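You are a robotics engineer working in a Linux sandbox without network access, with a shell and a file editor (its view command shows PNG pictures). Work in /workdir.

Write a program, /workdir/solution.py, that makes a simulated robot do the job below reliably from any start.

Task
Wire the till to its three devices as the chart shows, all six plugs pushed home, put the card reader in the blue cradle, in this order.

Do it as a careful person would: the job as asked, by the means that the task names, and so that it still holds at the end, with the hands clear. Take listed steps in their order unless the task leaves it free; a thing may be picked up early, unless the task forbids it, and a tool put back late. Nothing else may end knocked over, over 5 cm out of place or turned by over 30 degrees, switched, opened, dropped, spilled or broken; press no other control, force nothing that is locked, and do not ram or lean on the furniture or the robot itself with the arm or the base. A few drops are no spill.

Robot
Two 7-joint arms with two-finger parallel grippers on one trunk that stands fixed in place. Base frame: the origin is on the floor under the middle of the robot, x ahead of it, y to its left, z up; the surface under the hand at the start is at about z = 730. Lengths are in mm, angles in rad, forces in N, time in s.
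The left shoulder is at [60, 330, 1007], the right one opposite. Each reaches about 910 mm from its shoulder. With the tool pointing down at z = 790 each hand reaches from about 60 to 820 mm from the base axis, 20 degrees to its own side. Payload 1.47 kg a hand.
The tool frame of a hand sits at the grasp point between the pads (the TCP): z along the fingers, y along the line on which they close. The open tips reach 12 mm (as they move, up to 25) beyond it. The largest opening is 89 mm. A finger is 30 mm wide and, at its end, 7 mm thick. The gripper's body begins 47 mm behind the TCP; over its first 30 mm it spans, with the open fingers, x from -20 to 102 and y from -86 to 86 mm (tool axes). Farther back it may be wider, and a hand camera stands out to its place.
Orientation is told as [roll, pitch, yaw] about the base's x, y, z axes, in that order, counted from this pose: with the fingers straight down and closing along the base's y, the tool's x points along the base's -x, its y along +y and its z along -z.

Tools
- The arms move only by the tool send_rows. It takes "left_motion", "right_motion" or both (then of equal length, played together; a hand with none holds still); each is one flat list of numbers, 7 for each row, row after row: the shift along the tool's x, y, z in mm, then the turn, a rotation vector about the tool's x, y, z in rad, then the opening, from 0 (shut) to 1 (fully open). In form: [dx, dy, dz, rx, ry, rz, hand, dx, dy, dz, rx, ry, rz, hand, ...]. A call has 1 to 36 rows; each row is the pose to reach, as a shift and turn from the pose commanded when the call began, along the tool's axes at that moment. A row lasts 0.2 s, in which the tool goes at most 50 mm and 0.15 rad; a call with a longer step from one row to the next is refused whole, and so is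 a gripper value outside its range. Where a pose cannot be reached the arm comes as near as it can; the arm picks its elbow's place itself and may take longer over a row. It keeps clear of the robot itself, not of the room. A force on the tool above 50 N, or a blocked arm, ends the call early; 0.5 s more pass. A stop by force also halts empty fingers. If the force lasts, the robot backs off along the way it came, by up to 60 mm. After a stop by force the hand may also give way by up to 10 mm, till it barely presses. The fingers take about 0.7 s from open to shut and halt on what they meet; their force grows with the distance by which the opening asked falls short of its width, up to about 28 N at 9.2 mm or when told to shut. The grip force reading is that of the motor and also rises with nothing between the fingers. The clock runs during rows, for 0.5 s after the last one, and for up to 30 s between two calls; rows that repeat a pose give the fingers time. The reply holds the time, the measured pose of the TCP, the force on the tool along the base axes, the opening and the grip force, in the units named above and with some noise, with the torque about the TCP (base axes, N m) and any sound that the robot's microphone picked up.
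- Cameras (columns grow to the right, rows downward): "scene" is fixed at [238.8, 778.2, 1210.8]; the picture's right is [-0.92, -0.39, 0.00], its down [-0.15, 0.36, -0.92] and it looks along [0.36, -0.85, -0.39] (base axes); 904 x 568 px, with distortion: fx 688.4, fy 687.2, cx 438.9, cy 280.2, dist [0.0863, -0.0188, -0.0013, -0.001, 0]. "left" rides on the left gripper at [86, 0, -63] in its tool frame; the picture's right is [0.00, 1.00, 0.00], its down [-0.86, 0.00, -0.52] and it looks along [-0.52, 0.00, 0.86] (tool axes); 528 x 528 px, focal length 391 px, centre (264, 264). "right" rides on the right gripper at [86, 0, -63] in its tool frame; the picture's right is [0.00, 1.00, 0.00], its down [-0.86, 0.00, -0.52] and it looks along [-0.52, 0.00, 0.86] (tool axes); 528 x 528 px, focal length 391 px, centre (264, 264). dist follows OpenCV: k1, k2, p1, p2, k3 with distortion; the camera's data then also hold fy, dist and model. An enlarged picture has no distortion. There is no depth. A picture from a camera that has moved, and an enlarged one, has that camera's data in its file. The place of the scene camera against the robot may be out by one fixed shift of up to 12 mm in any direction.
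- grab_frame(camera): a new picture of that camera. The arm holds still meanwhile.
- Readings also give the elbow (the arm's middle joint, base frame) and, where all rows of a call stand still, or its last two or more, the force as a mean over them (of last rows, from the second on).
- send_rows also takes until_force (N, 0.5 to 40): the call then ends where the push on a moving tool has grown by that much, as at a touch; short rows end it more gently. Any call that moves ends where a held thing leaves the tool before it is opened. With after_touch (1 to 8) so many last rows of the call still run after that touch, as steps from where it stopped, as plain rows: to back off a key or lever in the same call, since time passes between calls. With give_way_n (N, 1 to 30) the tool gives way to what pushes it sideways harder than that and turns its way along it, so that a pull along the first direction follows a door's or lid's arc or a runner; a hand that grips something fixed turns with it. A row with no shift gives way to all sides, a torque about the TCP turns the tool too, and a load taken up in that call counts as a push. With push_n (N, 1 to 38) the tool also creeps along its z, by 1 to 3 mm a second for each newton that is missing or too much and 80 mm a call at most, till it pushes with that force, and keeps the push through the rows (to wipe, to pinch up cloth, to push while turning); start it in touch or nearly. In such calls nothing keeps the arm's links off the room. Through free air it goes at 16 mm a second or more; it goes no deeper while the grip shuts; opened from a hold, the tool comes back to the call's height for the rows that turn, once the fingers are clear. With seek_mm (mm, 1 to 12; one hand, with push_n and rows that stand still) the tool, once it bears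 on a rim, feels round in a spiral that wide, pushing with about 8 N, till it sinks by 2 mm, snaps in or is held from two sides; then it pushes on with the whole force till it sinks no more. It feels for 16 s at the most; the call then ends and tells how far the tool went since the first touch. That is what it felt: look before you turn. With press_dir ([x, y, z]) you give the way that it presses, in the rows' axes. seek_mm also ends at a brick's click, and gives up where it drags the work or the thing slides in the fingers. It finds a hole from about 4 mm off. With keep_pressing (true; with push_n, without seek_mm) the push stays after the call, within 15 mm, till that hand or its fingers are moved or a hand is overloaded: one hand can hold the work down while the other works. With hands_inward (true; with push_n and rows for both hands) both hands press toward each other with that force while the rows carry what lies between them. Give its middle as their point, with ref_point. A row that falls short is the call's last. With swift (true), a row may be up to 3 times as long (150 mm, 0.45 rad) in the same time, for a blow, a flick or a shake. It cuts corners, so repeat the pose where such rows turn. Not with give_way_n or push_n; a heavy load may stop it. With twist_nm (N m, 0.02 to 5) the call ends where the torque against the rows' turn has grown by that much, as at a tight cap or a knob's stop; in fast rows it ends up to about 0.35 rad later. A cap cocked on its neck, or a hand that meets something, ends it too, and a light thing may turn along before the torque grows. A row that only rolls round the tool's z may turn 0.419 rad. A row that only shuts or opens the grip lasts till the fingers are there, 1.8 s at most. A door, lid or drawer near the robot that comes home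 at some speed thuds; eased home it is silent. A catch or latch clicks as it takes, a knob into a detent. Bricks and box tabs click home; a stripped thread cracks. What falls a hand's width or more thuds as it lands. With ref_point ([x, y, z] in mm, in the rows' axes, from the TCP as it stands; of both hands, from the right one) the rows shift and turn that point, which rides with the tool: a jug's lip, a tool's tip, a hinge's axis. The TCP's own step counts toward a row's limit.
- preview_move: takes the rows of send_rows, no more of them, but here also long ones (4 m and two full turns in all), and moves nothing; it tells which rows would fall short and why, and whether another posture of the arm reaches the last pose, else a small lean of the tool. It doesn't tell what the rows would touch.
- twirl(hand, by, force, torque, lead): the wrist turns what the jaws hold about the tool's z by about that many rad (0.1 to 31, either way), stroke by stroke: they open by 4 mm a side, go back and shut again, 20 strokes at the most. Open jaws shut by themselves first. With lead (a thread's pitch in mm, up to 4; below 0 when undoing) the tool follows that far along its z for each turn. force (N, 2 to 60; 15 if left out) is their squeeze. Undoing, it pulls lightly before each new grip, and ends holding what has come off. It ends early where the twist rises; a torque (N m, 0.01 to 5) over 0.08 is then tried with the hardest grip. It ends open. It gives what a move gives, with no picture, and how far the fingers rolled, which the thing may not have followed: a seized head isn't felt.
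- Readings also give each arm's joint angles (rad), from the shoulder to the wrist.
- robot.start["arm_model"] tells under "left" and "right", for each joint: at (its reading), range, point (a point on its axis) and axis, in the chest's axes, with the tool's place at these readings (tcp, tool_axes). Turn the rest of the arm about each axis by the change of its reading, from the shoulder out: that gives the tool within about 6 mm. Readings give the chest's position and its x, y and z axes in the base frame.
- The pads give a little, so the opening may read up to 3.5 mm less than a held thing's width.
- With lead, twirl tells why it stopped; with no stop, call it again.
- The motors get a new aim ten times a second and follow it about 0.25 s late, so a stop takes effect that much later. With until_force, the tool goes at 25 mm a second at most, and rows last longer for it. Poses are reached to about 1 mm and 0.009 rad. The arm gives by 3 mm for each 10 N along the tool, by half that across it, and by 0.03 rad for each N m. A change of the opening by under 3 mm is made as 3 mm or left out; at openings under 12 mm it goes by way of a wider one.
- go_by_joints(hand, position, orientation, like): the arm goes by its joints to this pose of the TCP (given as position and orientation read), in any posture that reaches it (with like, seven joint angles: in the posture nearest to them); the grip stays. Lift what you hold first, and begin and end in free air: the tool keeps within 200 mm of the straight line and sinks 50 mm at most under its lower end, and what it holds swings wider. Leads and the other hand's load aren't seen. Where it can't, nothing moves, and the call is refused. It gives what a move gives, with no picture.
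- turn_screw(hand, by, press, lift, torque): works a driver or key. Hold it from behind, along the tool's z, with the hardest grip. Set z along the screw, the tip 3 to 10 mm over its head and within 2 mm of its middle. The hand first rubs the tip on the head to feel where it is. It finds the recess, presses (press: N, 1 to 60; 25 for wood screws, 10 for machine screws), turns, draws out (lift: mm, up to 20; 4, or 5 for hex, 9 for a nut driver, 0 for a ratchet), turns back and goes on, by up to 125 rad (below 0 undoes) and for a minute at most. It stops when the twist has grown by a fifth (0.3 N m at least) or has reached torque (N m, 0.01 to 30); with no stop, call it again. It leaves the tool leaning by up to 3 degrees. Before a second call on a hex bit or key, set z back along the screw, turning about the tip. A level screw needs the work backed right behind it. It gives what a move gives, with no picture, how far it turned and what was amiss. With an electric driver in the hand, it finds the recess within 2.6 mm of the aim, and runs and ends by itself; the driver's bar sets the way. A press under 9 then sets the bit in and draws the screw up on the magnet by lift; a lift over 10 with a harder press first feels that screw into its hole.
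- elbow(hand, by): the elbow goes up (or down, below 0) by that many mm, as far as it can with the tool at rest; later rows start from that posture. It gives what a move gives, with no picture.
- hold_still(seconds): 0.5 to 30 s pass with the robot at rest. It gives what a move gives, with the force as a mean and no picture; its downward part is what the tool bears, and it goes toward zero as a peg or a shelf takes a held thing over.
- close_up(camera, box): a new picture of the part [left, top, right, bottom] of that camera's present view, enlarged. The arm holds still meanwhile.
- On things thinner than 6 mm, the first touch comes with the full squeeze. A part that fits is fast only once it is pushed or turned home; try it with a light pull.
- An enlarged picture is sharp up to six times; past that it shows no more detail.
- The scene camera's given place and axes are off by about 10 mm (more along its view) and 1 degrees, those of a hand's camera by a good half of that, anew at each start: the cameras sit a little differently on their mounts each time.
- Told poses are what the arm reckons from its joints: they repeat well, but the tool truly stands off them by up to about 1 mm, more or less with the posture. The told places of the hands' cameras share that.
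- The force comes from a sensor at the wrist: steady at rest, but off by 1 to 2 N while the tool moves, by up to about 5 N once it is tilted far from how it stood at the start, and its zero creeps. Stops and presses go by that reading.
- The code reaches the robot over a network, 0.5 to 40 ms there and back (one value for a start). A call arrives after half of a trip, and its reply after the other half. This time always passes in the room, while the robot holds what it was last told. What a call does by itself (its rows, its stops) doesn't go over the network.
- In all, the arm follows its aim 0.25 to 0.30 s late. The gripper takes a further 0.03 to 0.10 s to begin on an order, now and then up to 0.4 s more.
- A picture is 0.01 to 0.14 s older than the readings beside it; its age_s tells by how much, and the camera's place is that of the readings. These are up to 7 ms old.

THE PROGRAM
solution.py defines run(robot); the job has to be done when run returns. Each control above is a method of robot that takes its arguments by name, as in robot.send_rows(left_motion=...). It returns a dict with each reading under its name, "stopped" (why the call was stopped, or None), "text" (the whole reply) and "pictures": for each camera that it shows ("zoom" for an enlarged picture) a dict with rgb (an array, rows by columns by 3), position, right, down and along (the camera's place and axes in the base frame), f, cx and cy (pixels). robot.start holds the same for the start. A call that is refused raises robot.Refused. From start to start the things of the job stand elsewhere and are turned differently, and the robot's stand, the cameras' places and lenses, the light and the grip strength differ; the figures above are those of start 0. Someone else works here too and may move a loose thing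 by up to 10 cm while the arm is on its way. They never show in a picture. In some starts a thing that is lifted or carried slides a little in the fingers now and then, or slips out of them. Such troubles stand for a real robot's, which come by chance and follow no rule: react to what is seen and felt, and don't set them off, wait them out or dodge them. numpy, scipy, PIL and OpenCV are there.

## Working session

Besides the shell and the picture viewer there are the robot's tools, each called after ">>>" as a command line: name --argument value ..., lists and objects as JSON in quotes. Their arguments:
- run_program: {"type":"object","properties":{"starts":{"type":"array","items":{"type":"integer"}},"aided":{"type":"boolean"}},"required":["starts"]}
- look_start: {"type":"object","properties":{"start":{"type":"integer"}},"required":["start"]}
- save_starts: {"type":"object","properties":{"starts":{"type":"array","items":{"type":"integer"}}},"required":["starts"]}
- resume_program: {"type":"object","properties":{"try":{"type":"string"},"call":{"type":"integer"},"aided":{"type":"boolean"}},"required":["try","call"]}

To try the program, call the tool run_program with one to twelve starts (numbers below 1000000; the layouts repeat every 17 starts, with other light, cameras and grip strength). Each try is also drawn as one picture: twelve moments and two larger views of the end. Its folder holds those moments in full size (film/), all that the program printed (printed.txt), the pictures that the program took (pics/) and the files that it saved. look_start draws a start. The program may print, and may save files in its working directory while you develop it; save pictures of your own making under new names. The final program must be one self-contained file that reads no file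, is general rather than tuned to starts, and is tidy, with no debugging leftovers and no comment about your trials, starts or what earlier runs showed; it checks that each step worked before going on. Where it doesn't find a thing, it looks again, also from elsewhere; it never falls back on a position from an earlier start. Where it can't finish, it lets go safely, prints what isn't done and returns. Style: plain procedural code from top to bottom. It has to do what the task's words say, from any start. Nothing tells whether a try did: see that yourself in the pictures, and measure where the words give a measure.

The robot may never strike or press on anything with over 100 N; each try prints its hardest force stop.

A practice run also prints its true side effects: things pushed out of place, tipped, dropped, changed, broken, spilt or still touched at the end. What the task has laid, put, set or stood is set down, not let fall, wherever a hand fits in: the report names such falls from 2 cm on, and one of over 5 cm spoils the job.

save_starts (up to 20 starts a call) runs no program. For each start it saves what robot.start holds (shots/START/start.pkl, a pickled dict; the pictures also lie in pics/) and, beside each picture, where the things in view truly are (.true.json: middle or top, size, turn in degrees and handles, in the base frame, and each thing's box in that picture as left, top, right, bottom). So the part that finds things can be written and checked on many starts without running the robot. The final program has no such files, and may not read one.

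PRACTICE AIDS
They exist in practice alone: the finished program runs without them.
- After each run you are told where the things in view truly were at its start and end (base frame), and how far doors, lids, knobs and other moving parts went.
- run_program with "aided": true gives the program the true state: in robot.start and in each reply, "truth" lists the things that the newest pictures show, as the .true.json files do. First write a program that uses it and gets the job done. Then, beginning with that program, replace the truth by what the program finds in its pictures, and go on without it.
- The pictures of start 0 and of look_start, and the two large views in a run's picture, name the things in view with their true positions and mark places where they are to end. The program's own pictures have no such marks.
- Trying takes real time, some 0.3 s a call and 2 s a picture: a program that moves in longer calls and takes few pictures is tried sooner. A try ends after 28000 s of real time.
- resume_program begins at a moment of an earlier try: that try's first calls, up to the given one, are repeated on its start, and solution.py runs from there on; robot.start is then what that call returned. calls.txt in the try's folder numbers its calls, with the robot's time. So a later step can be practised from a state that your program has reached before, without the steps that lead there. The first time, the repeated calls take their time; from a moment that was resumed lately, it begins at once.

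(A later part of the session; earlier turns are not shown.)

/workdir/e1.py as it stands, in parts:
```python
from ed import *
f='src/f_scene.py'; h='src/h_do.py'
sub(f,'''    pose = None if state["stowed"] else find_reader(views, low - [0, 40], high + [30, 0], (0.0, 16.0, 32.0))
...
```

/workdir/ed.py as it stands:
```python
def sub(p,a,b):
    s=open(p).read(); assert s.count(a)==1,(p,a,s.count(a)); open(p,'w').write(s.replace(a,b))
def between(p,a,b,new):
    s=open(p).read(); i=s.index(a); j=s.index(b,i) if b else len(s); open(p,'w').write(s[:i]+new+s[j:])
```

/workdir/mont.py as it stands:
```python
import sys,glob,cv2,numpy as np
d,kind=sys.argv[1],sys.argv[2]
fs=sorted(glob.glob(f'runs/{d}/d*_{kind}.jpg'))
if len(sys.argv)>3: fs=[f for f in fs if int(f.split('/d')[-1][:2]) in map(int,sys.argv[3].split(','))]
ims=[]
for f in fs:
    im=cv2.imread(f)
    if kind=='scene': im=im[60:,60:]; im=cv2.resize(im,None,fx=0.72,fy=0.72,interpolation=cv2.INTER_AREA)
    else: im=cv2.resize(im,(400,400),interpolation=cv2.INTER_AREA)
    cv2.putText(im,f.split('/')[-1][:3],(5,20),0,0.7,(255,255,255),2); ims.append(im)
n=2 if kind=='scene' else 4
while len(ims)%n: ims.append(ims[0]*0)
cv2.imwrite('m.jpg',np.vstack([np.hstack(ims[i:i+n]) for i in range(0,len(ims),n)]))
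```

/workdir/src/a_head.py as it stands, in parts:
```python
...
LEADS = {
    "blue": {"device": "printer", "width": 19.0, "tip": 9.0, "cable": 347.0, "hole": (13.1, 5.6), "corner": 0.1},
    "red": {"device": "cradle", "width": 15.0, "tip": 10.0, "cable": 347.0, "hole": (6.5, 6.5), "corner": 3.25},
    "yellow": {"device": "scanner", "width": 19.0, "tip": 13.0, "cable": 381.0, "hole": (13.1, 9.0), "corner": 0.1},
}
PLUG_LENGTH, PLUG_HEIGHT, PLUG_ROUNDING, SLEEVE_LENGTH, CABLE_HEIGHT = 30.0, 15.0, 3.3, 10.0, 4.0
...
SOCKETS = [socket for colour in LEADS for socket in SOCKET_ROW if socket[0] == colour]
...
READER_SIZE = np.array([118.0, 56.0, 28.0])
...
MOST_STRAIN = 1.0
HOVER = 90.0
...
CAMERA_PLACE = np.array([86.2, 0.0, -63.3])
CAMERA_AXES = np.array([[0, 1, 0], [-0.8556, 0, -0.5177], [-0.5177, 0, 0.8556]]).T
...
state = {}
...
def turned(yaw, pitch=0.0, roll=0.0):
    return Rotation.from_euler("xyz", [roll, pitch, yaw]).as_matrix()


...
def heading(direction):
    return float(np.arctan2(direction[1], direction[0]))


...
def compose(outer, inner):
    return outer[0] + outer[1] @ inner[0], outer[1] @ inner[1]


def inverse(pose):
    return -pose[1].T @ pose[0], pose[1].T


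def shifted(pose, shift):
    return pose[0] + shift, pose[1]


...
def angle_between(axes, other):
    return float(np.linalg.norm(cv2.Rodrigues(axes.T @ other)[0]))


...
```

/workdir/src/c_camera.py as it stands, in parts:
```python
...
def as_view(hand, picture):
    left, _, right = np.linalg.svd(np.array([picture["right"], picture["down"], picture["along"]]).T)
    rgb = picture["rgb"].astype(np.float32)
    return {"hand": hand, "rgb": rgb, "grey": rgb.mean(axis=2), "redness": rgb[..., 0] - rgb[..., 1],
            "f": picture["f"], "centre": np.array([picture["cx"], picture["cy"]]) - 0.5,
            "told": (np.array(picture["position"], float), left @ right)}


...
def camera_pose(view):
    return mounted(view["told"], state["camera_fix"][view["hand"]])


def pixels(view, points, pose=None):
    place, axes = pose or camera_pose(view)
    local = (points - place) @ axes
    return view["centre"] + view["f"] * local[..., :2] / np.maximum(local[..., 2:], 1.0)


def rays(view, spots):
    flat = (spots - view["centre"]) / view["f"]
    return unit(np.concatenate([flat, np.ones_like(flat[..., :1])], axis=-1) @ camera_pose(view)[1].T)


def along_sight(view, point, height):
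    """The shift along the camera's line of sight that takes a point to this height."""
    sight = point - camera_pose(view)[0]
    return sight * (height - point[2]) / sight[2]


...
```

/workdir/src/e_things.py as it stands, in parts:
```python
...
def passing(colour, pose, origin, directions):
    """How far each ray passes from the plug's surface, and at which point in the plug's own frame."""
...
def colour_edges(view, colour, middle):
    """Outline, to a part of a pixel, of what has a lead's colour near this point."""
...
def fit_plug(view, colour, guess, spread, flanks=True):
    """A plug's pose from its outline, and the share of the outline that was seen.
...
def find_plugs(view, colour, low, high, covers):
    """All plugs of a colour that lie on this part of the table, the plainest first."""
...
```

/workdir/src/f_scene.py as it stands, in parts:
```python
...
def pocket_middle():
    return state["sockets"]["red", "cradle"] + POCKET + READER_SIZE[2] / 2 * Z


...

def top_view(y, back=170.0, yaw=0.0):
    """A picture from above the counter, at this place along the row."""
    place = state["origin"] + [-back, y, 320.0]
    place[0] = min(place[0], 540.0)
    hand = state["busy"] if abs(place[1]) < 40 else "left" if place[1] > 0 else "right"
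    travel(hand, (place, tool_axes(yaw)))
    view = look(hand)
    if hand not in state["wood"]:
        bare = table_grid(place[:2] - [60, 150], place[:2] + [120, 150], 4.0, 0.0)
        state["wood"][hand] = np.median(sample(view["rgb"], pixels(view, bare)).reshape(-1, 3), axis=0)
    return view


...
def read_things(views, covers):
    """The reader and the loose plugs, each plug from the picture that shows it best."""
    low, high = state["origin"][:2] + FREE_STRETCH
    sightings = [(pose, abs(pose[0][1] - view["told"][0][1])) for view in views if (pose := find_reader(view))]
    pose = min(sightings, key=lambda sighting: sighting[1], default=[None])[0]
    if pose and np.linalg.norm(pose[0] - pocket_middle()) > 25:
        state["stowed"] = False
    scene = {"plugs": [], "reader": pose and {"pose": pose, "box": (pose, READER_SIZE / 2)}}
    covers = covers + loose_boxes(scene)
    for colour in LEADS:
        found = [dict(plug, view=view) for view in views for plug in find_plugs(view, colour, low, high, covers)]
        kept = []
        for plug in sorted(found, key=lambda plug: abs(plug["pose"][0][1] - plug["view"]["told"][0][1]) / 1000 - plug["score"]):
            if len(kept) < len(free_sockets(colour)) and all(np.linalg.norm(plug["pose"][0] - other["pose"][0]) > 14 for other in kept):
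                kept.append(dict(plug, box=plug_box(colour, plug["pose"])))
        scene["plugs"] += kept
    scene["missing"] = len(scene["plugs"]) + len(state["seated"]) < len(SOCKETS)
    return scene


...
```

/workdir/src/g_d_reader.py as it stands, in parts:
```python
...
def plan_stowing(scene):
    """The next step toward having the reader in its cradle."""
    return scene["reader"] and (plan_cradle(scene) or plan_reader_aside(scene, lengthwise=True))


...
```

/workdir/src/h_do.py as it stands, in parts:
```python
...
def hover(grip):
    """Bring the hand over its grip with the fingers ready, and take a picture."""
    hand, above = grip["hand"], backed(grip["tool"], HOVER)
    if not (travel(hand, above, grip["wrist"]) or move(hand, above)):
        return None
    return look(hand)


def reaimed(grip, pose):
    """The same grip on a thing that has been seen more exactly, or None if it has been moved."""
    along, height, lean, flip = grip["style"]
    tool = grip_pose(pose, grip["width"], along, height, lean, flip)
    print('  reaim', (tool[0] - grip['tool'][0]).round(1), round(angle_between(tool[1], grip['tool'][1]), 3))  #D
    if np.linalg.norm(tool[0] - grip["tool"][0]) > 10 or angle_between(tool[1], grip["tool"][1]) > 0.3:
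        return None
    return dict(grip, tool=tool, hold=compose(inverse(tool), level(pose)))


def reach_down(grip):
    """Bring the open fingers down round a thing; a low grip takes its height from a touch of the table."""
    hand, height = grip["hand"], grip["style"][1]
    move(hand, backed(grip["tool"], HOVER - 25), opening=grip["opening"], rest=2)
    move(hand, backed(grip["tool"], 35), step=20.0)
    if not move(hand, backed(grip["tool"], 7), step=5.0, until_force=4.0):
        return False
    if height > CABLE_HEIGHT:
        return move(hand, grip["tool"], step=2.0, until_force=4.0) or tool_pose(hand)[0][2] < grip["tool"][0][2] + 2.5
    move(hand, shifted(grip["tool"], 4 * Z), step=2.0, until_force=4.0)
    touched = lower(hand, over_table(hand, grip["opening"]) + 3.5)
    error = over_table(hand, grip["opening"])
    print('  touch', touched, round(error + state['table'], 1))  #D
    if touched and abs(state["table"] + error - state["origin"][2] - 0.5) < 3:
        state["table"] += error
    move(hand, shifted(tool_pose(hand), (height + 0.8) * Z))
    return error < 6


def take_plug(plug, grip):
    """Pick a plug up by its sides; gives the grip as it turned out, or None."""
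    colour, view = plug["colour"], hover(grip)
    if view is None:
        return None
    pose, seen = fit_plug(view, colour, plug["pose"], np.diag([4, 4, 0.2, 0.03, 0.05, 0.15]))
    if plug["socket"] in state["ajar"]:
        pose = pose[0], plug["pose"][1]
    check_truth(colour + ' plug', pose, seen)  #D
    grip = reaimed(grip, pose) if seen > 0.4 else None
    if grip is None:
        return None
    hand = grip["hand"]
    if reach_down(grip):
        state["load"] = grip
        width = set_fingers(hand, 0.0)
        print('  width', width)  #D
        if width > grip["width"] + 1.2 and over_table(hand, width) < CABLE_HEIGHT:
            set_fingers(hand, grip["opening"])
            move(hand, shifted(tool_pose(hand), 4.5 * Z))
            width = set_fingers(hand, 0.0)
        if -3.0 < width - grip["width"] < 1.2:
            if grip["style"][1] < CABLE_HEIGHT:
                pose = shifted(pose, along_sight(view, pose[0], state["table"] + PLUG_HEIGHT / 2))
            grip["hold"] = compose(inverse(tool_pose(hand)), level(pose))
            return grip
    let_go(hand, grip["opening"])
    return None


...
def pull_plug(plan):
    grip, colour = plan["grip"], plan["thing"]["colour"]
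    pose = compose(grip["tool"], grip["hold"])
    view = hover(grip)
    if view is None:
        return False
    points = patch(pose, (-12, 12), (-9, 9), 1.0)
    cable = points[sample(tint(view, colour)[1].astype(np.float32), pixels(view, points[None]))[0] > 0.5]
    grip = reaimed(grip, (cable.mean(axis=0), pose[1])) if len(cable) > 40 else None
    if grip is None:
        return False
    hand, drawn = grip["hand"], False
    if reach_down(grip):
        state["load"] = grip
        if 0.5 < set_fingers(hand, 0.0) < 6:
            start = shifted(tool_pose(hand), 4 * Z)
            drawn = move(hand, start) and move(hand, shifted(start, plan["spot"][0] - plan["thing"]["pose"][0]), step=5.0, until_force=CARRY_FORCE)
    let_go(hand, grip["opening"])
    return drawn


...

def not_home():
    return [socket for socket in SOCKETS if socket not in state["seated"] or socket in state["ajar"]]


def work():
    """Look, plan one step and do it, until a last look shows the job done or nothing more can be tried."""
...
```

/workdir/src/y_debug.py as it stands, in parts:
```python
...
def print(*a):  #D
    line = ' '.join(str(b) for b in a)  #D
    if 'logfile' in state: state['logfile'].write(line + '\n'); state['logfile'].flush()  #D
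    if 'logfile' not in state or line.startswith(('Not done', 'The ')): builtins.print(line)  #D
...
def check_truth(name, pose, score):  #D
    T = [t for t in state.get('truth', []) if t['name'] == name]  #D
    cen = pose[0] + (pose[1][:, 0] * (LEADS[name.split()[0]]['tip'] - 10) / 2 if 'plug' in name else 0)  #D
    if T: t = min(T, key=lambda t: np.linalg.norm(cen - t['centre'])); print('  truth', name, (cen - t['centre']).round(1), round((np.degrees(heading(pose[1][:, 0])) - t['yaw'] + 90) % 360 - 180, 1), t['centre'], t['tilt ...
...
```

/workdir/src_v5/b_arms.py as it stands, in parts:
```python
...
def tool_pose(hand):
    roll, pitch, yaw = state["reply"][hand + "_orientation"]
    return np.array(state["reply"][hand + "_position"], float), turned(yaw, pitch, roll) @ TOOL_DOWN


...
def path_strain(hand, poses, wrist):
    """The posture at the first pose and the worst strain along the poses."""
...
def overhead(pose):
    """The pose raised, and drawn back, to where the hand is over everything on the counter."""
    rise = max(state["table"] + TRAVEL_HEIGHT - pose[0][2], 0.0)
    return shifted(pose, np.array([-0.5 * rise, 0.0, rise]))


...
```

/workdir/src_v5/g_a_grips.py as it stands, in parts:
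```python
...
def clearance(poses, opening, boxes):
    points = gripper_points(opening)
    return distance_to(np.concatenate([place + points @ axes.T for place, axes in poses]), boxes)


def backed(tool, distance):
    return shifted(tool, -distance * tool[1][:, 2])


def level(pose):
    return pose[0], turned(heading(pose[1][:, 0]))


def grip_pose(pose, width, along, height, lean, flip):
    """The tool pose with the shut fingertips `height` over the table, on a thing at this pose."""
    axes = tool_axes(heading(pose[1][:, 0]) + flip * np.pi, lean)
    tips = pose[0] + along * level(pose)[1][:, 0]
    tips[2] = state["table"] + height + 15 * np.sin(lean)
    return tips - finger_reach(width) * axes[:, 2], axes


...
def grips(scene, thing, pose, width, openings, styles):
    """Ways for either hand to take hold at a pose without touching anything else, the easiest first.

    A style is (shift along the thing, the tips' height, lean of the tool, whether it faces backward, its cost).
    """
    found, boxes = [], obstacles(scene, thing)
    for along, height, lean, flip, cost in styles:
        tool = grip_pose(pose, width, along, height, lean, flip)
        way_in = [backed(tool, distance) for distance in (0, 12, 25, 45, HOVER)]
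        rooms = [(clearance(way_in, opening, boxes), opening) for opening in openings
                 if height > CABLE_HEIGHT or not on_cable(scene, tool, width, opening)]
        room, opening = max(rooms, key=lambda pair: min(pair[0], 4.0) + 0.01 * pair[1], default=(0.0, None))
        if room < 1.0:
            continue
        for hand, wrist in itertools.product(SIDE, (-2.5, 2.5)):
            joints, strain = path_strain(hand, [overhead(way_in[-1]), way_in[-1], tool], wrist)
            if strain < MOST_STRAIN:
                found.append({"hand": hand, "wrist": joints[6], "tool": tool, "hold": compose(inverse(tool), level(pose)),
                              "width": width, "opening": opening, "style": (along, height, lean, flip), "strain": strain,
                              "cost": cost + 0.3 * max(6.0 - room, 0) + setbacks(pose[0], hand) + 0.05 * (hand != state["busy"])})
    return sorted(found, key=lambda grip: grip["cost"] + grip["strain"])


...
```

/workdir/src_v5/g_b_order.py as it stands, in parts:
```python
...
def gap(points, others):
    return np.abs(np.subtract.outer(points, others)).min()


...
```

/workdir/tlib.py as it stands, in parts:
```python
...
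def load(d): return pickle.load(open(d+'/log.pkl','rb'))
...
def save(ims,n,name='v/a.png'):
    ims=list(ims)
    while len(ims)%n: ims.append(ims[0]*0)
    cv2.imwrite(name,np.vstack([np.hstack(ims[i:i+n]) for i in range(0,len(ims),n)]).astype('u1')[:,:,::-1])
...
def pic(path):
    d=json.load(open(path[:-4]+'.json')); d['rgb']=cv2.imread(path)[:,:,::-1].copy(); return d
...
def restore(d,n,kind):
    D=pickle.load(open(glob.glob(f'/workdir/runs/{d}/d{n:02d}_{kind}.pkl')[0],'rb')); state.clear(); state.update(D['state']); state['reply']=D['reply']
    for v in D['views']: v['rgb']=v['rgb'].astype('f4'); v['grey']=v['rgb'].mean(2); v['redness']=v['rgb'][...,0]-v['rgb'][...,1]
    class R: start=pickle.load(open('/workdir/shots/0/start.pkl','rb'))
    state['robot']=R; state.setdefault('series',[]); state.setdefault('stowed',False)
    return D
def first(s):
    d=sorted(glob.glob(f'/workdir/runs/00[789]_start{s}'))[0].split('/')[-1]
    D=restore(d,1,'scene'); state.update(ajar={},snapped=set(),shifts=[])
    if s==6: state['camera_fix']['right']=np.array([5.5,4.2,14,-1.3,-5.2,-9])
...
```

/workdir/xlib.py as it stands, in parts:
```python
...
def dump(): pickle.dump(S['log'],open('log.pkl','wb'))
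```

```bash
cd /workdir && grep -E "^DO|RESULT|reaim|in hand|face error|touch|width|try " runs/012_start55/log.txt | cut -c1-170 | sed -n 1,95p; python mont.py 012_start55 hand 9,11,14,21,25,27,30,38
```

```text
DO shift_reader   right [ 0.   12.83  0.    0.  ] [ 560. -406.  744.] [ 535. -470.  743.] call 50
  reaim [ 1.9 -2.7  0. ] 0.002
RESULT True
DO insert_plug blue ('blue', 'printer') left [-7.    1.2   0.17  0.  ] [498. 240. 736.]  call 83
  reaim [1.4 0.1 0. ] 0.008
  touch True 729.9
  width 18.9
  in hand [-0.18  0.17 -0.27] [ 0.    -0.001 -0.004] 0.5
  try ('blue', 'printer') 0 0
RESULT True
DO shift_plug blue ('blue', 'till') right [-7.    1.2   0.17  0.  ] [596.  96. 737.] [464. 180. 736.] call 146
  reaim [ 3.9 -0.4  0. ] 0.03
  touch True 733.3
  width 18.9
RESULT True
DO shift_plug red ('red', 'cradle') right [-7.    1.2   0.17  0.  ] [ 649. -416.  737.] [ 554. -300.  736.] call 180
  reaim [ 6.3 -3.4  0. ] 0.016
  touch True 732.7
  width 15.2
RESULT True
DO shift_reader   right [ 0.   12.87  0.    0.  ] [ 492. -421.  745.] [ 489. -455.  743.] call 216
  reaim [0.3 1.6 0. ] 0.001
RESULT True
DO shift_plug yellow ('yellow', 'scanner') left [-7.    1.2   0.17  0.  ] [617. -47. 737.] [ 464. -150.  736.] call 249
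  reaim [-0.4 -1.8  0. ] 0.022
  touch True 729.8
  width 19.2
RESULT True
DO insert_plug red ('red', 'till') right [-7.    1.2   0.17  0.  ] [ 596. -243.  737.]  call 283
  reaim [ 4.8 -2.6  0. ] 0.033
  touch True 732.4
  width 14.7
  in hand [0.54 0.14 0.87] [ 0.001 -0.035 -0.003] 0.45
  try ('red', 'till') 0 0
RESULT True
DO insert_plug red ('red', 'cradle') right [-7.    1.2   0.17  0.  ] [ 561. -245.  738.]  call 347
  reaim [-2.7 -9.4  0. ] 0.252
  touch True 732.4
  width 15.2
  in hand [1.02 0.36 1.48] [-0.009  0.303 -0.013] 0.55
  try ('red', 'cradle') 0 0
  face error 5.4
  try ('red', 'cradle') 0 0
  face error -0.5
  try ('red', 'cradle') 0 1.8
  face error 0.3
  try ('red', 'cradle') 0 -1.8
  face error 0.1
  try ('red', 'cradle') 1.7 0
  face error -0.3
  try ('red', 'cradle') -1.7 0
  face error -0.1
  try ('red', 'cradle') 0 3.6
RESULT False
DO insert_plug red ('red', 'cradle') right [-7.   17.7   0.17  0.  ] [ 638. -214.  754.]  call 520
  reaim [0.  0.2 0. ] 0.0
  width 15.2
RESULT False
DO insert_plug red ('red', 'cradle') right [-7.    1.2   0.17  0.  ] [ 612. -210.  737.]  call 571
  reaim [ 3.8 -5.9  0. ] 0.041
  touch True 732.6
  width 14.7
  in hand [1.07 0.28 1.49] [-0.003  0.317 -0.009] 0.5
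  try ('red', 'cradle') 0 0
  face error 7.9
  try ('red', 'cradle') 0 0
  face error -0.6
  try ('red', 'cradle') 0 1.8
  face error 1.6
  try ('red', 'cradle') 0 -1.8
  face error -1.2
  try ('red', 'cradle') 1.7 0
  face error -0.4
  try ('red', 'cradle') -1.7 0
  face error 0.1
  try ('red', 'cradle') 0 3.6
RESULT False
DO insert_plug red ('red', 'cradle') right [-7.   17.7   0.17  0.  ] [ 637. -214.  754.]  call 744
  reaim [0.2 0.4 0. ] 0.0
  width 15.2
RESULT False
DO shift_plug yellow ('yellow', 'scanner') left [-7.    1.2   0.17  0.  ] [ 466. -149.  737.] [ 467. -210.  736.] call 796
  reaim [ 0.1 -0.7  0. ] 0.001
  touch True 730.0
  width 18.9
RESULT True
DO shift_plug yellow ('yellow', 'till') left [-7.    1.2   0.17  0.  ] [550.  86. 737.] [557.  90. 736.] call 829
  reaim [ 1.3 -0.4  0. ] 0.002
  touch True 729.9
  width 19.2
RESULT True
DO shift_plug red ('red', 'cradle') right [0.   5.2  0.12 0.  ] [ 615. -206.  737.] [ 557. -150.  736.] call 864
  reaim [ 0.8 -8.9  0. ] 0.462
RESULT False
DO pull_plug red ('red', 'cradle') right [0.  0.3 0.  0. ] [ 615. -206.  737.] [ 570. -139.  737.] call 883
```

View /workdir/m.jpg

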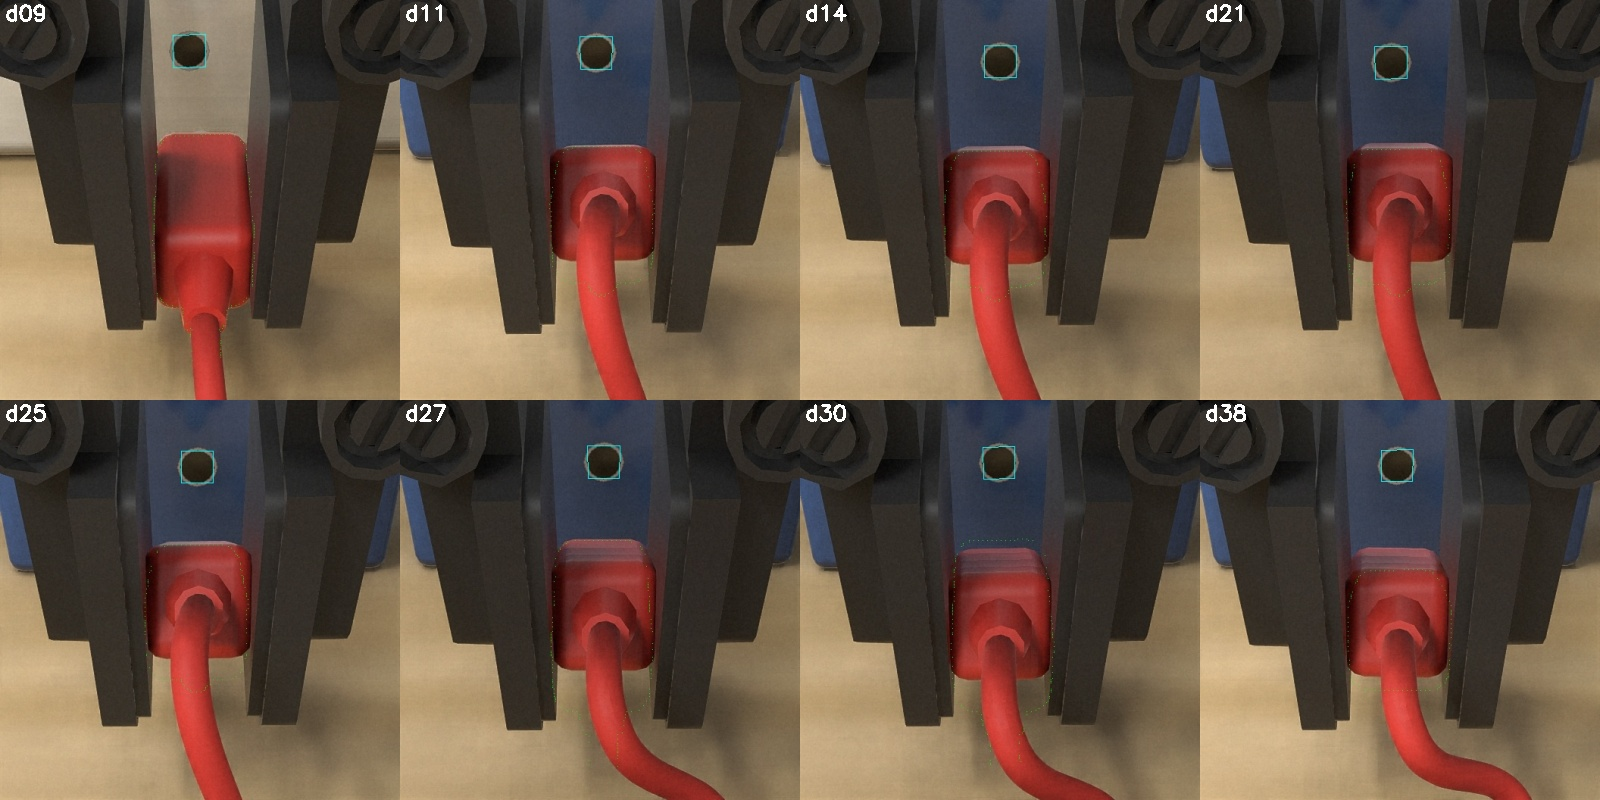

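```bash
cd /workdir && cat > t33.py <<'EOF'
from tlib import *
import tlib,re
tlib.print=lambda *a:None
H=[]
for d in sorted(glob.glob('runs/012_start*')):
    P=sorted((int(f.split('/')[-1].split('_')[0]),f) for f in glob.glob(d+'/pics/*.png') if 'zoom' not in f and 'scene' not in f)
    restore(d[5:],3,'scene') if glob.glob(d+'/d03_scene.pkl') else restore(d[5:],2,'scene') if glob.glob(d+'/d02_scene.pkl') else restore(d[5:],1,'scene')
    for n,f in P:
        z=json.load(open(f[:-4]+'.json'))['position'][2]
        if n==0 or z>925 or z<870: continue
        v=as_view(f.split('_')[-1][:-4],pic(f)); tool=compose(v['told'],inverse((CAMERA_PLACE,CAMERA_AXES)))
        c=tool[0]+(HOVER+22)*tool[1][:,2]
        if abs(c[2]-738)>8: continue
        best=None
        for colour in LEADS:
            for p in find_plugs(v,colour,c[:2]-45,c[:2]+45,[]):
                dd=np.linalg.norm((p['pose'][0]-c)[:2])
                if dd<25 and (best is None or dd<best[0]): best=(dd,p)
        if best: H.append((d[5:],n,f,best[1]['colour'],level(best[1]['pose']),{k:state[k] for k in('camera_fix','wood','table','origin')}))
        elif '55' in d: sys.stdout.write(f'none {n}\n')
pickle.dump(H,open('hovers.pkl','wb')); sys.stdout.write(f"{len(H)} {[h[1] for h in H if '55' in h[0]]}\n")
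EOF
time python t33.py
```

```text
none 68
none 256
none 945
none 1207
none 2227
123 [106, 176, 216, 289, 326, 395, 625, 853, 889, 923, 978, 1241, 1413, 1450, 1482, 1521, 1696, 1874, 1907, 1941, 2026, 2094, 2160]
real	0m16.156s
user	0m15.975s
sys	0m0.273s
```

```bash
cd /workdir && cat > t34.py <<'EOF'
from tlib import *
H=pickle.load(open('hovers.pkl','rb'))
ims=[]
for d,n,f,colour,pose,st in H:
    state.update(st); v=as_view(f.split('_')[-1][:-4],pic(f))
    out=[]
    for pitch in (0,0.2,0.4):
        g=(pose[0],pose[1]@turned(0,pitch)); g=shifted(g,along_sight(v,g[0],state['table']+7.5+11*pitch))
        p,seen=fit_plug(v,colour,g,np.diag([4,4,0.5,0.03,0.15,0.15]))
        sp=colour_edges(v,colour,p[0]); gap,loc=passing(colour,p,camera_pose(v)[0],rays(v,sp))
        u=(np.abs(gap)<3)&(loc[:,0]>-26)
        out.append((-np.arcsin(p[1][2,0]),seen,np.sum(np.exp(-(gap[loc[:,0]>-26]/.4)**2)),p))
    b=max(out,key=lambda o:o[2])
    if abs(b[0])>0.06 or out[0][1]<0.8:
        sys.stdout.write(f"{d} {n} {colour} "+' | '.join(f"{o[0]:.2f} {o[1]:.2f} {o[2]:.0f}" for o in out)+'\n')
        c=pixels(v,b[3][0]).round().astype(int); im=np.pad(v['rgb'],((60,60),(60,60),(0,0)))[c[1]:c[1]+120,c[0]:c[0]+120]
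        im=cv2.resize(im.astype('u1'),None,fx=2,fy=2,interpolation=cv2.INTER_CUBIC)[::-1,::-1].copy(); cv2.putText(im,f"{d[-2:]} {n} {b[0]:.2f}",(3,15),0,.5,(255,255,255)); ims.append(im)
save(ims,7,'m.jpg')
EOF
time python t34.py
```

```text
012_start51 64 yellow 0.07 1.00 118 | 0.12 1.00 97 | 0.15 1.00 85
012_start55 176 blue -0.08 0.95 170 | -0.02 0.95 170 | 0.02 0.95 158
012_start55 395 red 0.38 0.80 91 | 0.41 0.80 97 | 0.43 0.80 99
012_start55 625 red 0.42 0.95 112 | 0.44 0.95 119 | 0.47 0.95 122
012_start55 923 red 0.41 0.95 101 | 0.43 0.95 113 | 0.46 0.95 124
012_start55 978 red 0.40 1.00 111 | 0.42 1.00 116 | 0.45 1.00 116
012_start55 1241 red 0.41 0.95 111 | 0.44 0.95 117 | 0.45 0.95 118
012_start55 1413 red 0.31 1.00 118 | 0.34 1.00 128 | 0.36 1.00 132
012_start55 1450 red 0.33 1.00 141 | 0.36 1.00 138 | 0.39 1.00 133
012_start55 1482 red 0.29 0.95 118 | 0.32 0.95 121 | 0.34 0.95 123
012_start55 1521 red 0.27 0.95 115 | 0.30 1.00 121 | 0.32 1.00 122
012_start55 1696 red 0.25 0.95 109 | 0.29 0.95 115 | 0.31 0.95 116
012_start55 1941 red 0.23 1.00 105 | 0.27 1.00 107 | 0.30 1.00 108
012_start61 217 blue 0.07 0.95 125 | 0.11 0.95 104 | 0.16 0.90 86
012_start61 421 yellow 0.06 0.95 113 | 0.11 0.95 95 | 0.15 0.90 81
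012_start63 285 yellow 0.08 0.90 124 | 0.14 0.95 103 | 0.18 0.95 89
012_start66 178 yellow -0.07 0.95 155 | -0.01 0.95 133 | 0.04 0.95 112
real	0m33.794s
user	0m33.532s
sys	0m0.540s
```

View /workdir/m.jpg

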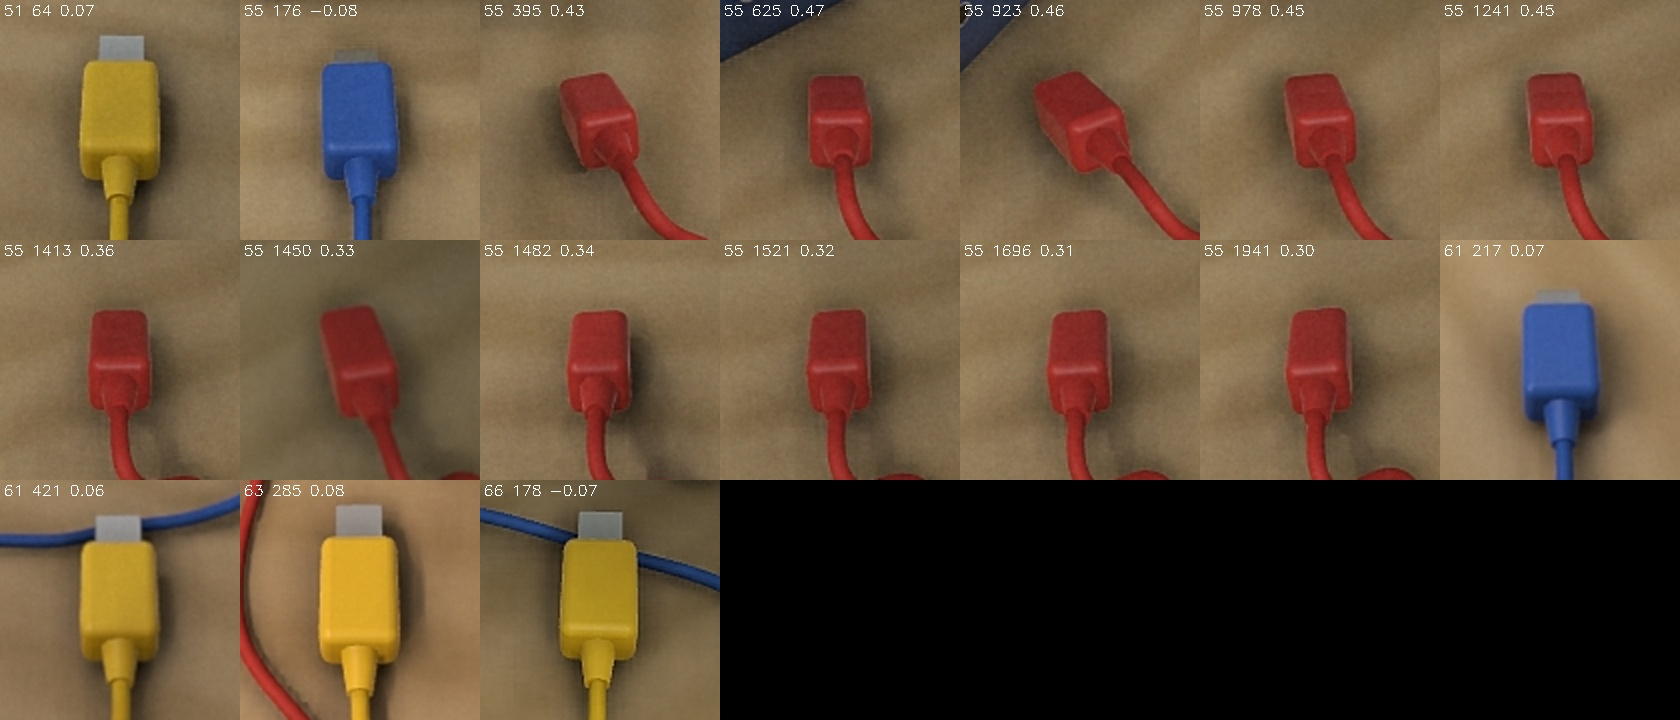

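```bash
cd /workdir && cat > e2.py <<'EOF'
from ed import *
g='src/g_a_grips.py'; h='src/h_do.py'; f='src/f_scene.py'
sub(g,'''def grip_pose(''','''def way_in(tool):
    return [backed(tool, distance) for distance in (0, 12, 25, 45, HOVER)]


def dip(pose):
    """How far a thing lies nose down; little counts as nothing."""
    angle = -float(np.arcsin(pose[1][2, 0]))
    return angle if abs(angle) > 0.13 else 0.0


def grip_pose(''')
sub(g,'height + 15 * np.sin(lean)','height + 15 * abs(np.sin(lean))')
sub(g,'''        way_in = [backed(tool, distance) for distance in (0, 12, 25, 45, HOVER)]
        rooms = [(clearance(way_in, opening''','''        rooms = [(clearance(way_in(tool), opening''')
sub(g,'[overhead(way_in[-1]), way_in[-1], tool]','[overhead(backed(tool, HOVER)), backed(tool, HOVER), tool]')
sub(g,'"strain": strain,\n','"strain": strain, "boxes": boxes,\n')
between(h,'def reaimed','def reach_down','''def reaimed(grip, pose):
    """The same grip on a thing that has been seen more exactly, leaning with it if there is room; or None."""
    along, height, lean, flip = grip["style"]
    for share in (1.0, 0.5, 0.0):
        tool = grip_pose(pose, grip["width"], along, height, lean - share * dip(pose) * (1 - 2 * flip), flip)
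        print('  reaim', (tool[0] - grip['tool'][0]).round(1), round(angle_between(tool[1], grip['tool'][1]), 3), round(dip(pose), 2))  #D
        as_planned = np.linalg.norm(tool[0] - grip["tool"][0]) < 8 and angle_between(tool[1], grip["tool"][1]) < 0.15
        if as_planned or (clearance(way_in(tool), grip["opening"], grip["boxes"]) > 1
                          and path_strain(grip["hand"], [tool], grip["wrist"])[1] < MOST_STRAIN):
            return dict(grip, tool=tool)
    return None


''')
sub(h,'''def take_plug(plug, grip):''','''def see_loose_plug(view, plug):
    """A plug's pose from close by, or None. A twisted cable may hold its rear off the table."""
    colour, guess = plug["colour"], plug["pose"]
    trial = fit_plug(view, colour, guess, np.diag([4, 4, 0.5, 0.03, 0.2, 0.15]))[0]
    if dip(trial):
        guess = shifted(trial, along_sight(view, trial[0], guess[0][2] + 12 * abs(dip(trial))))
    pose, seen = fit_plug(view, colour, guess, np.diag([4, 4, 0.2, 0.03, 0.05, 0.15]))
    check_truth(colour + ' plug', pose, seen)  #D
    if seen <= 0.4:
        return None
    return pose[0], plug["pose"][1] if plug["socket"] in state["ajar"] else turned(heading(pose[1][:, 0]), dip(pose))


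def take_plug(plug, grip):''')
between(h,'''    colour, view = plug["colour"], hover(grip)''','''    if grip is None:
        return None
    hand = grip["hand"]
    if reach_down(grip):
        state["load"] = grip
        width''','''    view = hover(grip)
    pose = view and see_loose_plug(view, plug)
    grip = pose and reaimed(grip, pose)
''')
sub(h,'''state["table"] + PLUG_HEIGHT / 2))
            grip["hold"] = compose(inverse(tool_pose(hand)), level(pose))''','''state["table"] + PLUG_HEIGHT / 2 + 12 * abs(dip(pose))))
            grip["hold"] = compose(inverse(tool_pose(hand)), pose)''')
sub(f,'''    if pose and np.linalg.norm(pose[0] - pocket_middle()) > 25:''','''    if not_home() or (pose and np.linalg.norm(pose[0] - pocket_middle()) > 25):''')
sub(h,'''def not_home():
    return [socket for socket in SOCKETS if socket not in state["seated"] or socket in state["ajar"]]


''','')
sub(f,'''def top_view(''','''def not_home():
    return [socket for socket in SOCKETS if socket not in state["seated"] or socket in state["ajar"]]


def top_view(''')
EOF
python e2.py && ./build.sh && cat t20.py && python t20.py 2>&1 | tail -40 | cut -c1-200
```

```text
1856 solution.py
import glob,re,numpy as np
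for d in sorted(glob.glob('runs/01[012]_start*')):
    T={'left':[],'right':[]};A={'left':[],'right':[]};h=None
    for l in open(d+'/log.txt'):
        if l.startswith('DO'): h='left' if ' left ' in l else 'right'; plug='insert' in l or 'shift_plug' in l; ajar='17.7' in l
        elif l.startswith('  touch True'): T[h].append(float(l.split()[-1]))
        elif l.startswith('  reaim') and plug and not ajar: A[h].append([float(x) for x in re.search(r'\[(.*)\]',l)[1].split()][:2])
    print(d[5:], *[f"| {k[0]} {np.median(T[k]) if T[k] else 0:.1f} ({len(T[k])}) aim {np.round(np.median(A[k],axis=0),1) if A[k] else ''} {np.round(np.abs(A[k]).max(),1) if A[k] else ''}" for k in T])
010_start0 | l 730.6 (7) aim [1.4 1.1] 4.0 | r 730.1 (4) aim [1.6 0.5] 2.7
010_start1 | l 731.0 (2) aim [ 1. -2.] 2.4 | r 730.8 (7) aim [ 1.2 -0.5] 3.4
010_start12 | l 730.2 (5) aim [1.9 0.1] 3.0 | r 731.0 (6) aim [ 3.3 -1.2] 4.7
010_start2 | l 730.8 (6) aim [ 1.8 -1.4] 2.3 | r 731.0 (4) aim [2.2 0.5] 3.2
010_start3 | l 730.4 (4) aim [1.8 1.3] 2.6 | r 729.9 (3) aim [ 1.4 -0.8] 2.7
010_start5 | l 731.0 (4) aim [2.2 1.1] 3.0 | r 730.8 (4) aim [1.5 0.2] 1.8
010_start7 | l 731.8 (5) aim [1.2 0.6] 2.2 | r 731.0 (3) aim [0.3 0. ] 1.7
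010_start9 | l 731.0 (6) aim [4.9 0. ] 6.3 | r 731.2 (3) aim [2.6 0.2] 3.5
011_start34 | l 730.6 (3) aim [-0.1  1. ] 1.9 | r 730.4 (7) aim [-0.7  1.1] 1.8
011_start35 | l 730.0 (3) aim [1.4 1.5] 2.2 | r 729.9 (5) aim [0.1 0.3] 2.0
011_start38 | l 730.0 (4) aim [ 0.9 -0.4] 1.2 | r 730.3 (5) aim [ 0.7 -0.4] 5.9
011_start40 | l 731.0 (4) aim [0.5 1.3] 2.7 | r 730.3 (3) aim [-0.6  0.3] 1.7
011_start42 | l 730.6 (5) aim [ 0.5 -0.6] 4.3 | r 730.3 (3) aim [ 0.5 -0.1] 1.2
011_start44 | l 729.0 (6) aim [-0.6 -0.8] 1.7 | r 730.4 (3) aim [-0.  -0.6] 1.1
011_start45 | l 730.3 (5) aim [0.2 0. ] 1.8 | r 729.6 (14) aim [0.2 0. ] 1.4
011_start46 | l 730.4 (5) aim [0.1 0. ] 1.8 | r 730.4 (3) aim [0.5 0.2] 0.9
011_start47 | l 730.3 (5) aim [-0.7  0.2] 2.0 | r 730.5 (3) aim [-1.   0.5] 1.0
011_start48 | l 730.2 (6) aim [0.  0.1] 1.9 | r 730.3 (3) aim [0.3 0.4] 0.7
011_start49 | l 730.7 (7) aim [ 0.4 -0.2] 2.8 | r 730.7 (3) aim [0.3 0.5] 2.4
011_start50 | l 730.0 (4) aim [-0.7  0.3] 1.4 | r 730.5 (7) aim [0. 0.] 1.0
012_start51 | l 730.4 (5) aim [0.6 0.5] 1.1 | r 730.7 (4) aim [0.8 0.3] 0.9
012_start52 | l 730.8 (4) aim [ 0.8 -0.4] 1.4 | r 731.0 (5) aim [ 0.4 -0.3] 1.3
012_start54 | l 731.0 (4) aim [-0.3 -0.4] 1.6 | r 730.8 (8) aim [-0.3 -0.8] 2.4
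012_start55 | l 729.9 (6) aim [ 0.4 -1.1] 5.8 | r 732.4 (17) aim [ 3.4 -1.6] 9.4
012_start56 | l 730.8 (5) aim [1.1 1.5] 2.6 | r 730.4 (4) aim [-0.4  0.2] 1.5
012_start59 | l 730.6 (3) aim [0.  0.4] 1.5 | r 730.5 (7) aim [-0.1  0.4] 2.0
012_start61 | l 731.6 (6) aim [2.  2.2] 3.3 | r 730.7 (3) aim [-0.6  0.5] 0.7
012_start62 | l 730.4 (5) aim [ 0.2 -0.7] 1.4 | r 730.5 (4) aim [0.  0.4] 0.8
012_start63 | l 730.7 (4) aim [0.4 0.3] 1.1 | r 730.5 (5) aim [0.4 0.5] 1.9
012_start64 | l 730.2 (8) aim [-0.4 -0.1] 1.4 | r 730.5 (5) aim [-0.2 -0.4] 1.3
012_start65 | l 730.0 (5) aim [ 0.2 -1.2] 2.5 | r 731.2 (3) aim [ 1.3 -0.8] 2.8
012_start66 | l 730.5 (5) aim [-0.3 -0.5] 1.5 | r 730.8 (4) aim [ 0.  -0.4] 1.6
```

```bash
cd /workdir && grep -E "^fix|^till|^socket" runs/012_start55/log.txt | head; grep -B7 -A4 "touch True 733.3" runs/012_start55/log.txt | cut -c1-230;  grep -B4 -A2 "touch True 729.9" runs/012_start55/log.txt | head -8| cut -c1-230; grep -E "^fix" runs/011_start38/log.txt; sed -n 1,3p runs/012_start55/calls.txt | cut -c1-200
```

```text
fix left [-1.32  3.46  1.41 -6.43 11.89  7.19]
fix right [ 1.54 -0.24 -4.71 -3.41  2.19  7.97]
till [655.     1.25 753.75] 1.84
socket blue [654.51  75.26 751.64] [-0.49 -0.99 -2.11] 6 0.62
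socket red [6.5485e+02 4.4000e-01 7.5286e+02] [-0.15 -0.81 -0.89] 5 0.67
socket yellow [654.57 -74.34 753.87] [-0.43 -0.59  0.12] 5 0.54
socket blue [653.59 290.29 752.88] [-1.06 -0.16  0.09] 1 0.31
socket red [654.32   1.27 755.77] [-0.32  0.82  2.98] 1 0.16
socket red [ 656.92 -214.28  754.4 ] [2.28 0.26 1.61] 1 0.36
socket red [ 658.26 -214.37  753.95] [ 0.27 -0.08  0.01] 1 0.34
   219 r send [569.5, 98.9, 848.9] [0.002, -0.166, -0.058] F[-0.1, 1.0, 1.9] w88.8 j3,7 0.035,-2.251   
  reaim [ 3.9 -0.4  0. ] 0.03
   221 r send [577.0, 96.6, 822.5] [0.003, -0.169, -0.035] F[-0.3, 0.6, 0.3] w36.8 j3,7 0.038,-2.274   
   222 r send [582.8, 96.6, 792.3] [-0.005, -0.173, -0.024] F[0.0, 0.5, 0.7] w36.8 j3,7 0.035,-2.274   
   224 r send [587.5, 95.8, 765.4] [0.002, -0.168, -0.035] F[-0.2, 0.5, 0.4] w36.8 j3,7 0.038,-2.269 {'until_force': 4.0}  
   225 r send [588.4, 96.7, 761.9] [0.002, -0.168, -0.035] F[0.1, 0.4, 0.5] w36.8 j3,7 0.038,-2.267 {'until_force': 4.0}  
   226 r send [588.2, 96.6, 759.3] [0.002, -0.168, -0.035] F[-0.2, 0.5, 0.6] w36.5 j3,7 0.042,-2.265 {'until_force': 3.0} stopped in row 5 (right hand): the force on the tool changed by as much as was asked; the commanded pose now
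  touch True 733.3
   227 r send [588.2, 96.6, 761.3] [0.002, -0.168, -0.035] F[0.0, 0.6, 0.1] w36.8 j3,7 0.042,-2.265   
   228 r send [588.2, 96.6, 761.3] [0.002, -0.168, -0.035] F[-0.3, 0.3, -0.3] w18.9 j3,7 0.042,-2.265   
  width 18.9
   230 r send [587.8, 97.0, 796.3] [0.002, -0.168, -0.035] F[-0.1, 0.6, -0.2] w18.9 j3,7 0.054,-2.272 {'until_force': 5.5}  
   142 l send [485.3, 230.5, 791.3] [0.0, -0.173, 0.588] F[0.0, -0.1, 0.1] w36.8 j3,7 -0.054,-2.03   
   143 l send [489.9, 233.3, 764.2] [-0.002, -0.175, 0.587] F[0.1, -0.1, 0.2] w36.8 j3,7 -0.07,-2.004 {'until_force': 4.0}  
   144 l send [489.7, 233.1, 760.8] [-0.002, -0.166, 0.586] F[0.1, 0.0, 0.2] w36.8 j3,7 -0.061,-2.019 {'until_force': 4.0}  
   146 l send [489.7, 233.2, 755.9] [-0.002, -0.164, 0.586] F[0.2, 0.1, 0.7] w36.8 j3,7 -0.065,-2.012 {'until_force': 3.0} stopped in row 6 (left hand): the force on the tool changed by as much as was asked; the commanded pose now
  touch True 729.9
   147 l send [489.6, 233.3, 758.0] [-0.002, -0.166, 0.586] F[0.0, -0.1, 0.2] w36.8 j3,7 -0.063,-2.014   
   148 l send [489.6, 233.3, 758.0] [-0.002, -0.166, 0.586] F[0.1, -0.1, 0.2] w18.9 j3,7 -0.063,-2.014   
--
fix left [-3.87  0.66 -3.28  4.88 11.14 10.09]
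fix right [-3.09  3.9   0.53 -5.61 -0.51  1.07]
1 1.9 s go_by_joints
2 2.6 s send_rows
3 4.2 s go_by_joints
```

```bash
cd /workdir && grep -E "^DO|RESULT|in hand|face error|touch|try |slid" runs/012_start55/log.txt | cut -c1-150 | tail -32;  grep -A28 "^DO insert_plug red ('red', 'till')" runs/012_start55/log.txt | grep -E "slid|socket|hand"; grep -m1 -A22 "try ('red', 'till')" runs/012_start55/log.txt | grep press
```

```text
  touch True 729.8
RESULT True
DO insert_plug red ('red', 'cradle') right [-7.    1.2   0.17  0.  ] [ 547. -210.  737.]  call 1868
  touch True 732.2
  in hand [-0.36 -0.14 -0.52] [ 0.001  0.432 -0.002] 0.5
  socket slid [-2.99  0.04  1.31]
  try ('red', 'cradle') 0 0
  face error 5.1
  try ('red', 'cradle') 0 0
RESULT True
DO insert_plug yellow ('yellow', 'till') left [-7.    1.2   0.17  0.  ] [510.  92. 739.]  call 1952
  touch True 729.9
  in hand [0.07 0.36 0.07] [-0.002  0.014 -0.009] 0.6
  socket slid [-2.54 -0.03  1.07]
  try ('yellow', 'till') 0 0
RESULT True
DO insert_plug blue ('blue', 'till') right [-7.    1.2   0.17  0.  ] [469. 150. 737.]  call 2020
  touch True 733.2
  in hand [0.65 0.15 1.03] [ 0.005 -0.048 -0.006] 0.55
  socket slid [ 3.99 -0.01 -1.74]
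  try ('blue', 'till') 0 0
RESULT True
DO insert_plug yellow ('yellow', 'scanner') right [-7.    1.2   0.17  0.  ] [ 468. -211.  737.]  call 2083
  touch True 732.1
  in hand [0.17 0.15 0.22] [-0.007  0.016  0.   ] 0.6
  socket slid [-2.62  0.03  1.06]
  try ('yellow', 'scanner') 0 0
RESULT True
DO cradle_reader   right [ 0.   11.5   0.17  0.  ] [ 486. -453.  741.]  call 2150
  reader in hand [ 1.6  0.6 -0.3] [ 0.004 -0.014 -0.004] 0.52
  reader in hand [-0.2 -0.4 -0. ] [-0.003  0.008  0.001] 0.5
RESULT True
   457 r send [590.0, -245.9, 758.9] [-0.002, -0.166, 0.005] F[-0.3, 0.9, 0.3] w33.3 j3,7 0.059,-2.871 {'until_force': 3.0} stopped in row 4 (right hand): the force on the tool changed by as much as was asked; the commanded pose now l 
  in hand [0.54 0.14 0.87] [ 0.001 -0.035 -0.003] 0.45
socket red [654.32   1.27 755.77] [-0.32  0.82  2.98] 1 0.16
  saved d09_hand real 730
  socket slid [ 3.27 -0.   -1.42]
  press [-12.8  -0.2  -0.2] [0.1 0.  0. ]  [-0. -0. -0.]
  press [-11.   -0.3  -0.1] [0.1 0.7 0.3]  [ 0.002 -0.     0.   ]
  press [-10.8   0.2   0.4] [-2.4 -0.7  2.1]  [-0.    -0.    -0.001]
  press [-10.1  -0.1   0.6] [-2.2 -0.5  1.2]  [ 0.     0.002 -0.   ]
  press [-9.5 -0.2  0.5] [-3.8 -0.5  1.1]  [ 0.     0.003 -0.   ]
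  press [-8.7  0.   0.4] [-5.  -1.   1.7]  [ 0.     0.003 -0.   ]
  press [-8.5  0.   0.4] [-6.5 -1.6  2.1]  [ 0.     0.006 -0.   ]
  press [-8.5  0.   0.5] [-7.2 -1.7  2.3]  [ 0.     0.006 -0.   ]
  press [-7.3  0.1  0.8] [-7.2 -1.5  2.4]  [ 0.     0.006 -0.   ]
  press [-7.3  0.   0.9] [-6.4 -0.4  0.8]  [0.    0.007 0.002]
```

```bash
cd /workdir && python - <<'EOF'
from ed import *
between('src/g_d_reader.py','''    height = max(reader''','''def in_the_way''','''    floor = max(reader["pose"][0][2] - state["table"] - READER_SIZE[2] / 2, 0.0)
    choices = itertools.product((0.0, -22.0, 22.0, -44.0, 44.0), (11.5, 17.0), (0.0, 0.17, 0.33, 0.48, 0.65), (0, 1))
    styles = [(along, floor + height, lean, flip, (along / 33) ** 2 + (height - 11.5) / 4 + lean) for along, height, lean, flip in choices]
    return grips(scene, reader, reader["pose"], READER_SIZE[1], (80.0, 68.0, 63.0), styles)


''')
EOF
cat > t35.py <<'EOF'
from tlib import *
import tlib
tlib.print=lambda *a:None
for s,x,y,a in [(15,-82,-501,.03),(8,-65,-500,-3.13),(8,-23,-412,2.51),(13,-39,-499,3.13),(3,11,-495,3.14),(3,-60,-505,3.14),(3,-60,-510,3.0),(3,30,-430,3.14),(3,-40,-460,1.57),(3,40,-470,1.57),(14,-212,-525,-1.5)]:
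    first(s); state['seated']=set(SOCKETS); state['setbacks']=[]; state['busy']='right'
    sc={'plugs':[],'reader':None,'cables':np.zeros((196,568),bool)}
    pose=state['origin']+[x,y,14],turned(a); sc['reader']={'pose':pose,'box':(pose,READER_SIZE/2)}
    t=time.time(); p=plan_stowing(sc)
    sys.stdout.write(f"{s,x,y,a} {p and (p['do'].__name__,p['grip']['style'],p['grip']['opening'],round(p['cost'],2))} {time.time()-t:.1f}\n")
EOF
python t35.py
```

```text
(15, -82, -501, 0.03) ('cradle_reader', (-44.0, np.float64(17.0), 0.33, 0), 63.0, np.float64(5.6)) 0.6
(8, -65, -500, -3.13) ('cradle_reader', (-44.0, np.float64(17.0), 0.17, 0), 68.0, np.float64(4.87)) 0.6
(8, -23, -412, 2.51) None 2.1
(13, -39, -499, 3.13) ('shift_reader', (-22.0, np.float64(17.0), 0.17, 0), 63.0, np.float64(3.62)) 2.8
(3, 11, -495, 3.14) ('cradle_reader', (-44.0, np.float64(11.5), 0.33, 1), 80.0, np.float64(2.99)) 1.1
(3, -60, -505, 3.14) None 2.1
(3, -60, -510, 3.0) None 2.1
(3, 30, -430, 3.14) ('cradle_reader', (44.0, np.float64(11.5), 0.48, 1), 68.0, np.float64(3.19)) 0.8
(3, -40, -460, 1.57) ('cradle_reader', (0.0, np.float64(11.5), 0.33, 1), 80.0, np.float64(0.55)) 1.5
(3, 40, -470, 1.57) None 2.1
(14, -212, -525, -1.5) ('cradle_reader', (0.0, np.float64(11.5), 0.33, 0), 80.0, np.float64(0.41)) 4.1
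```

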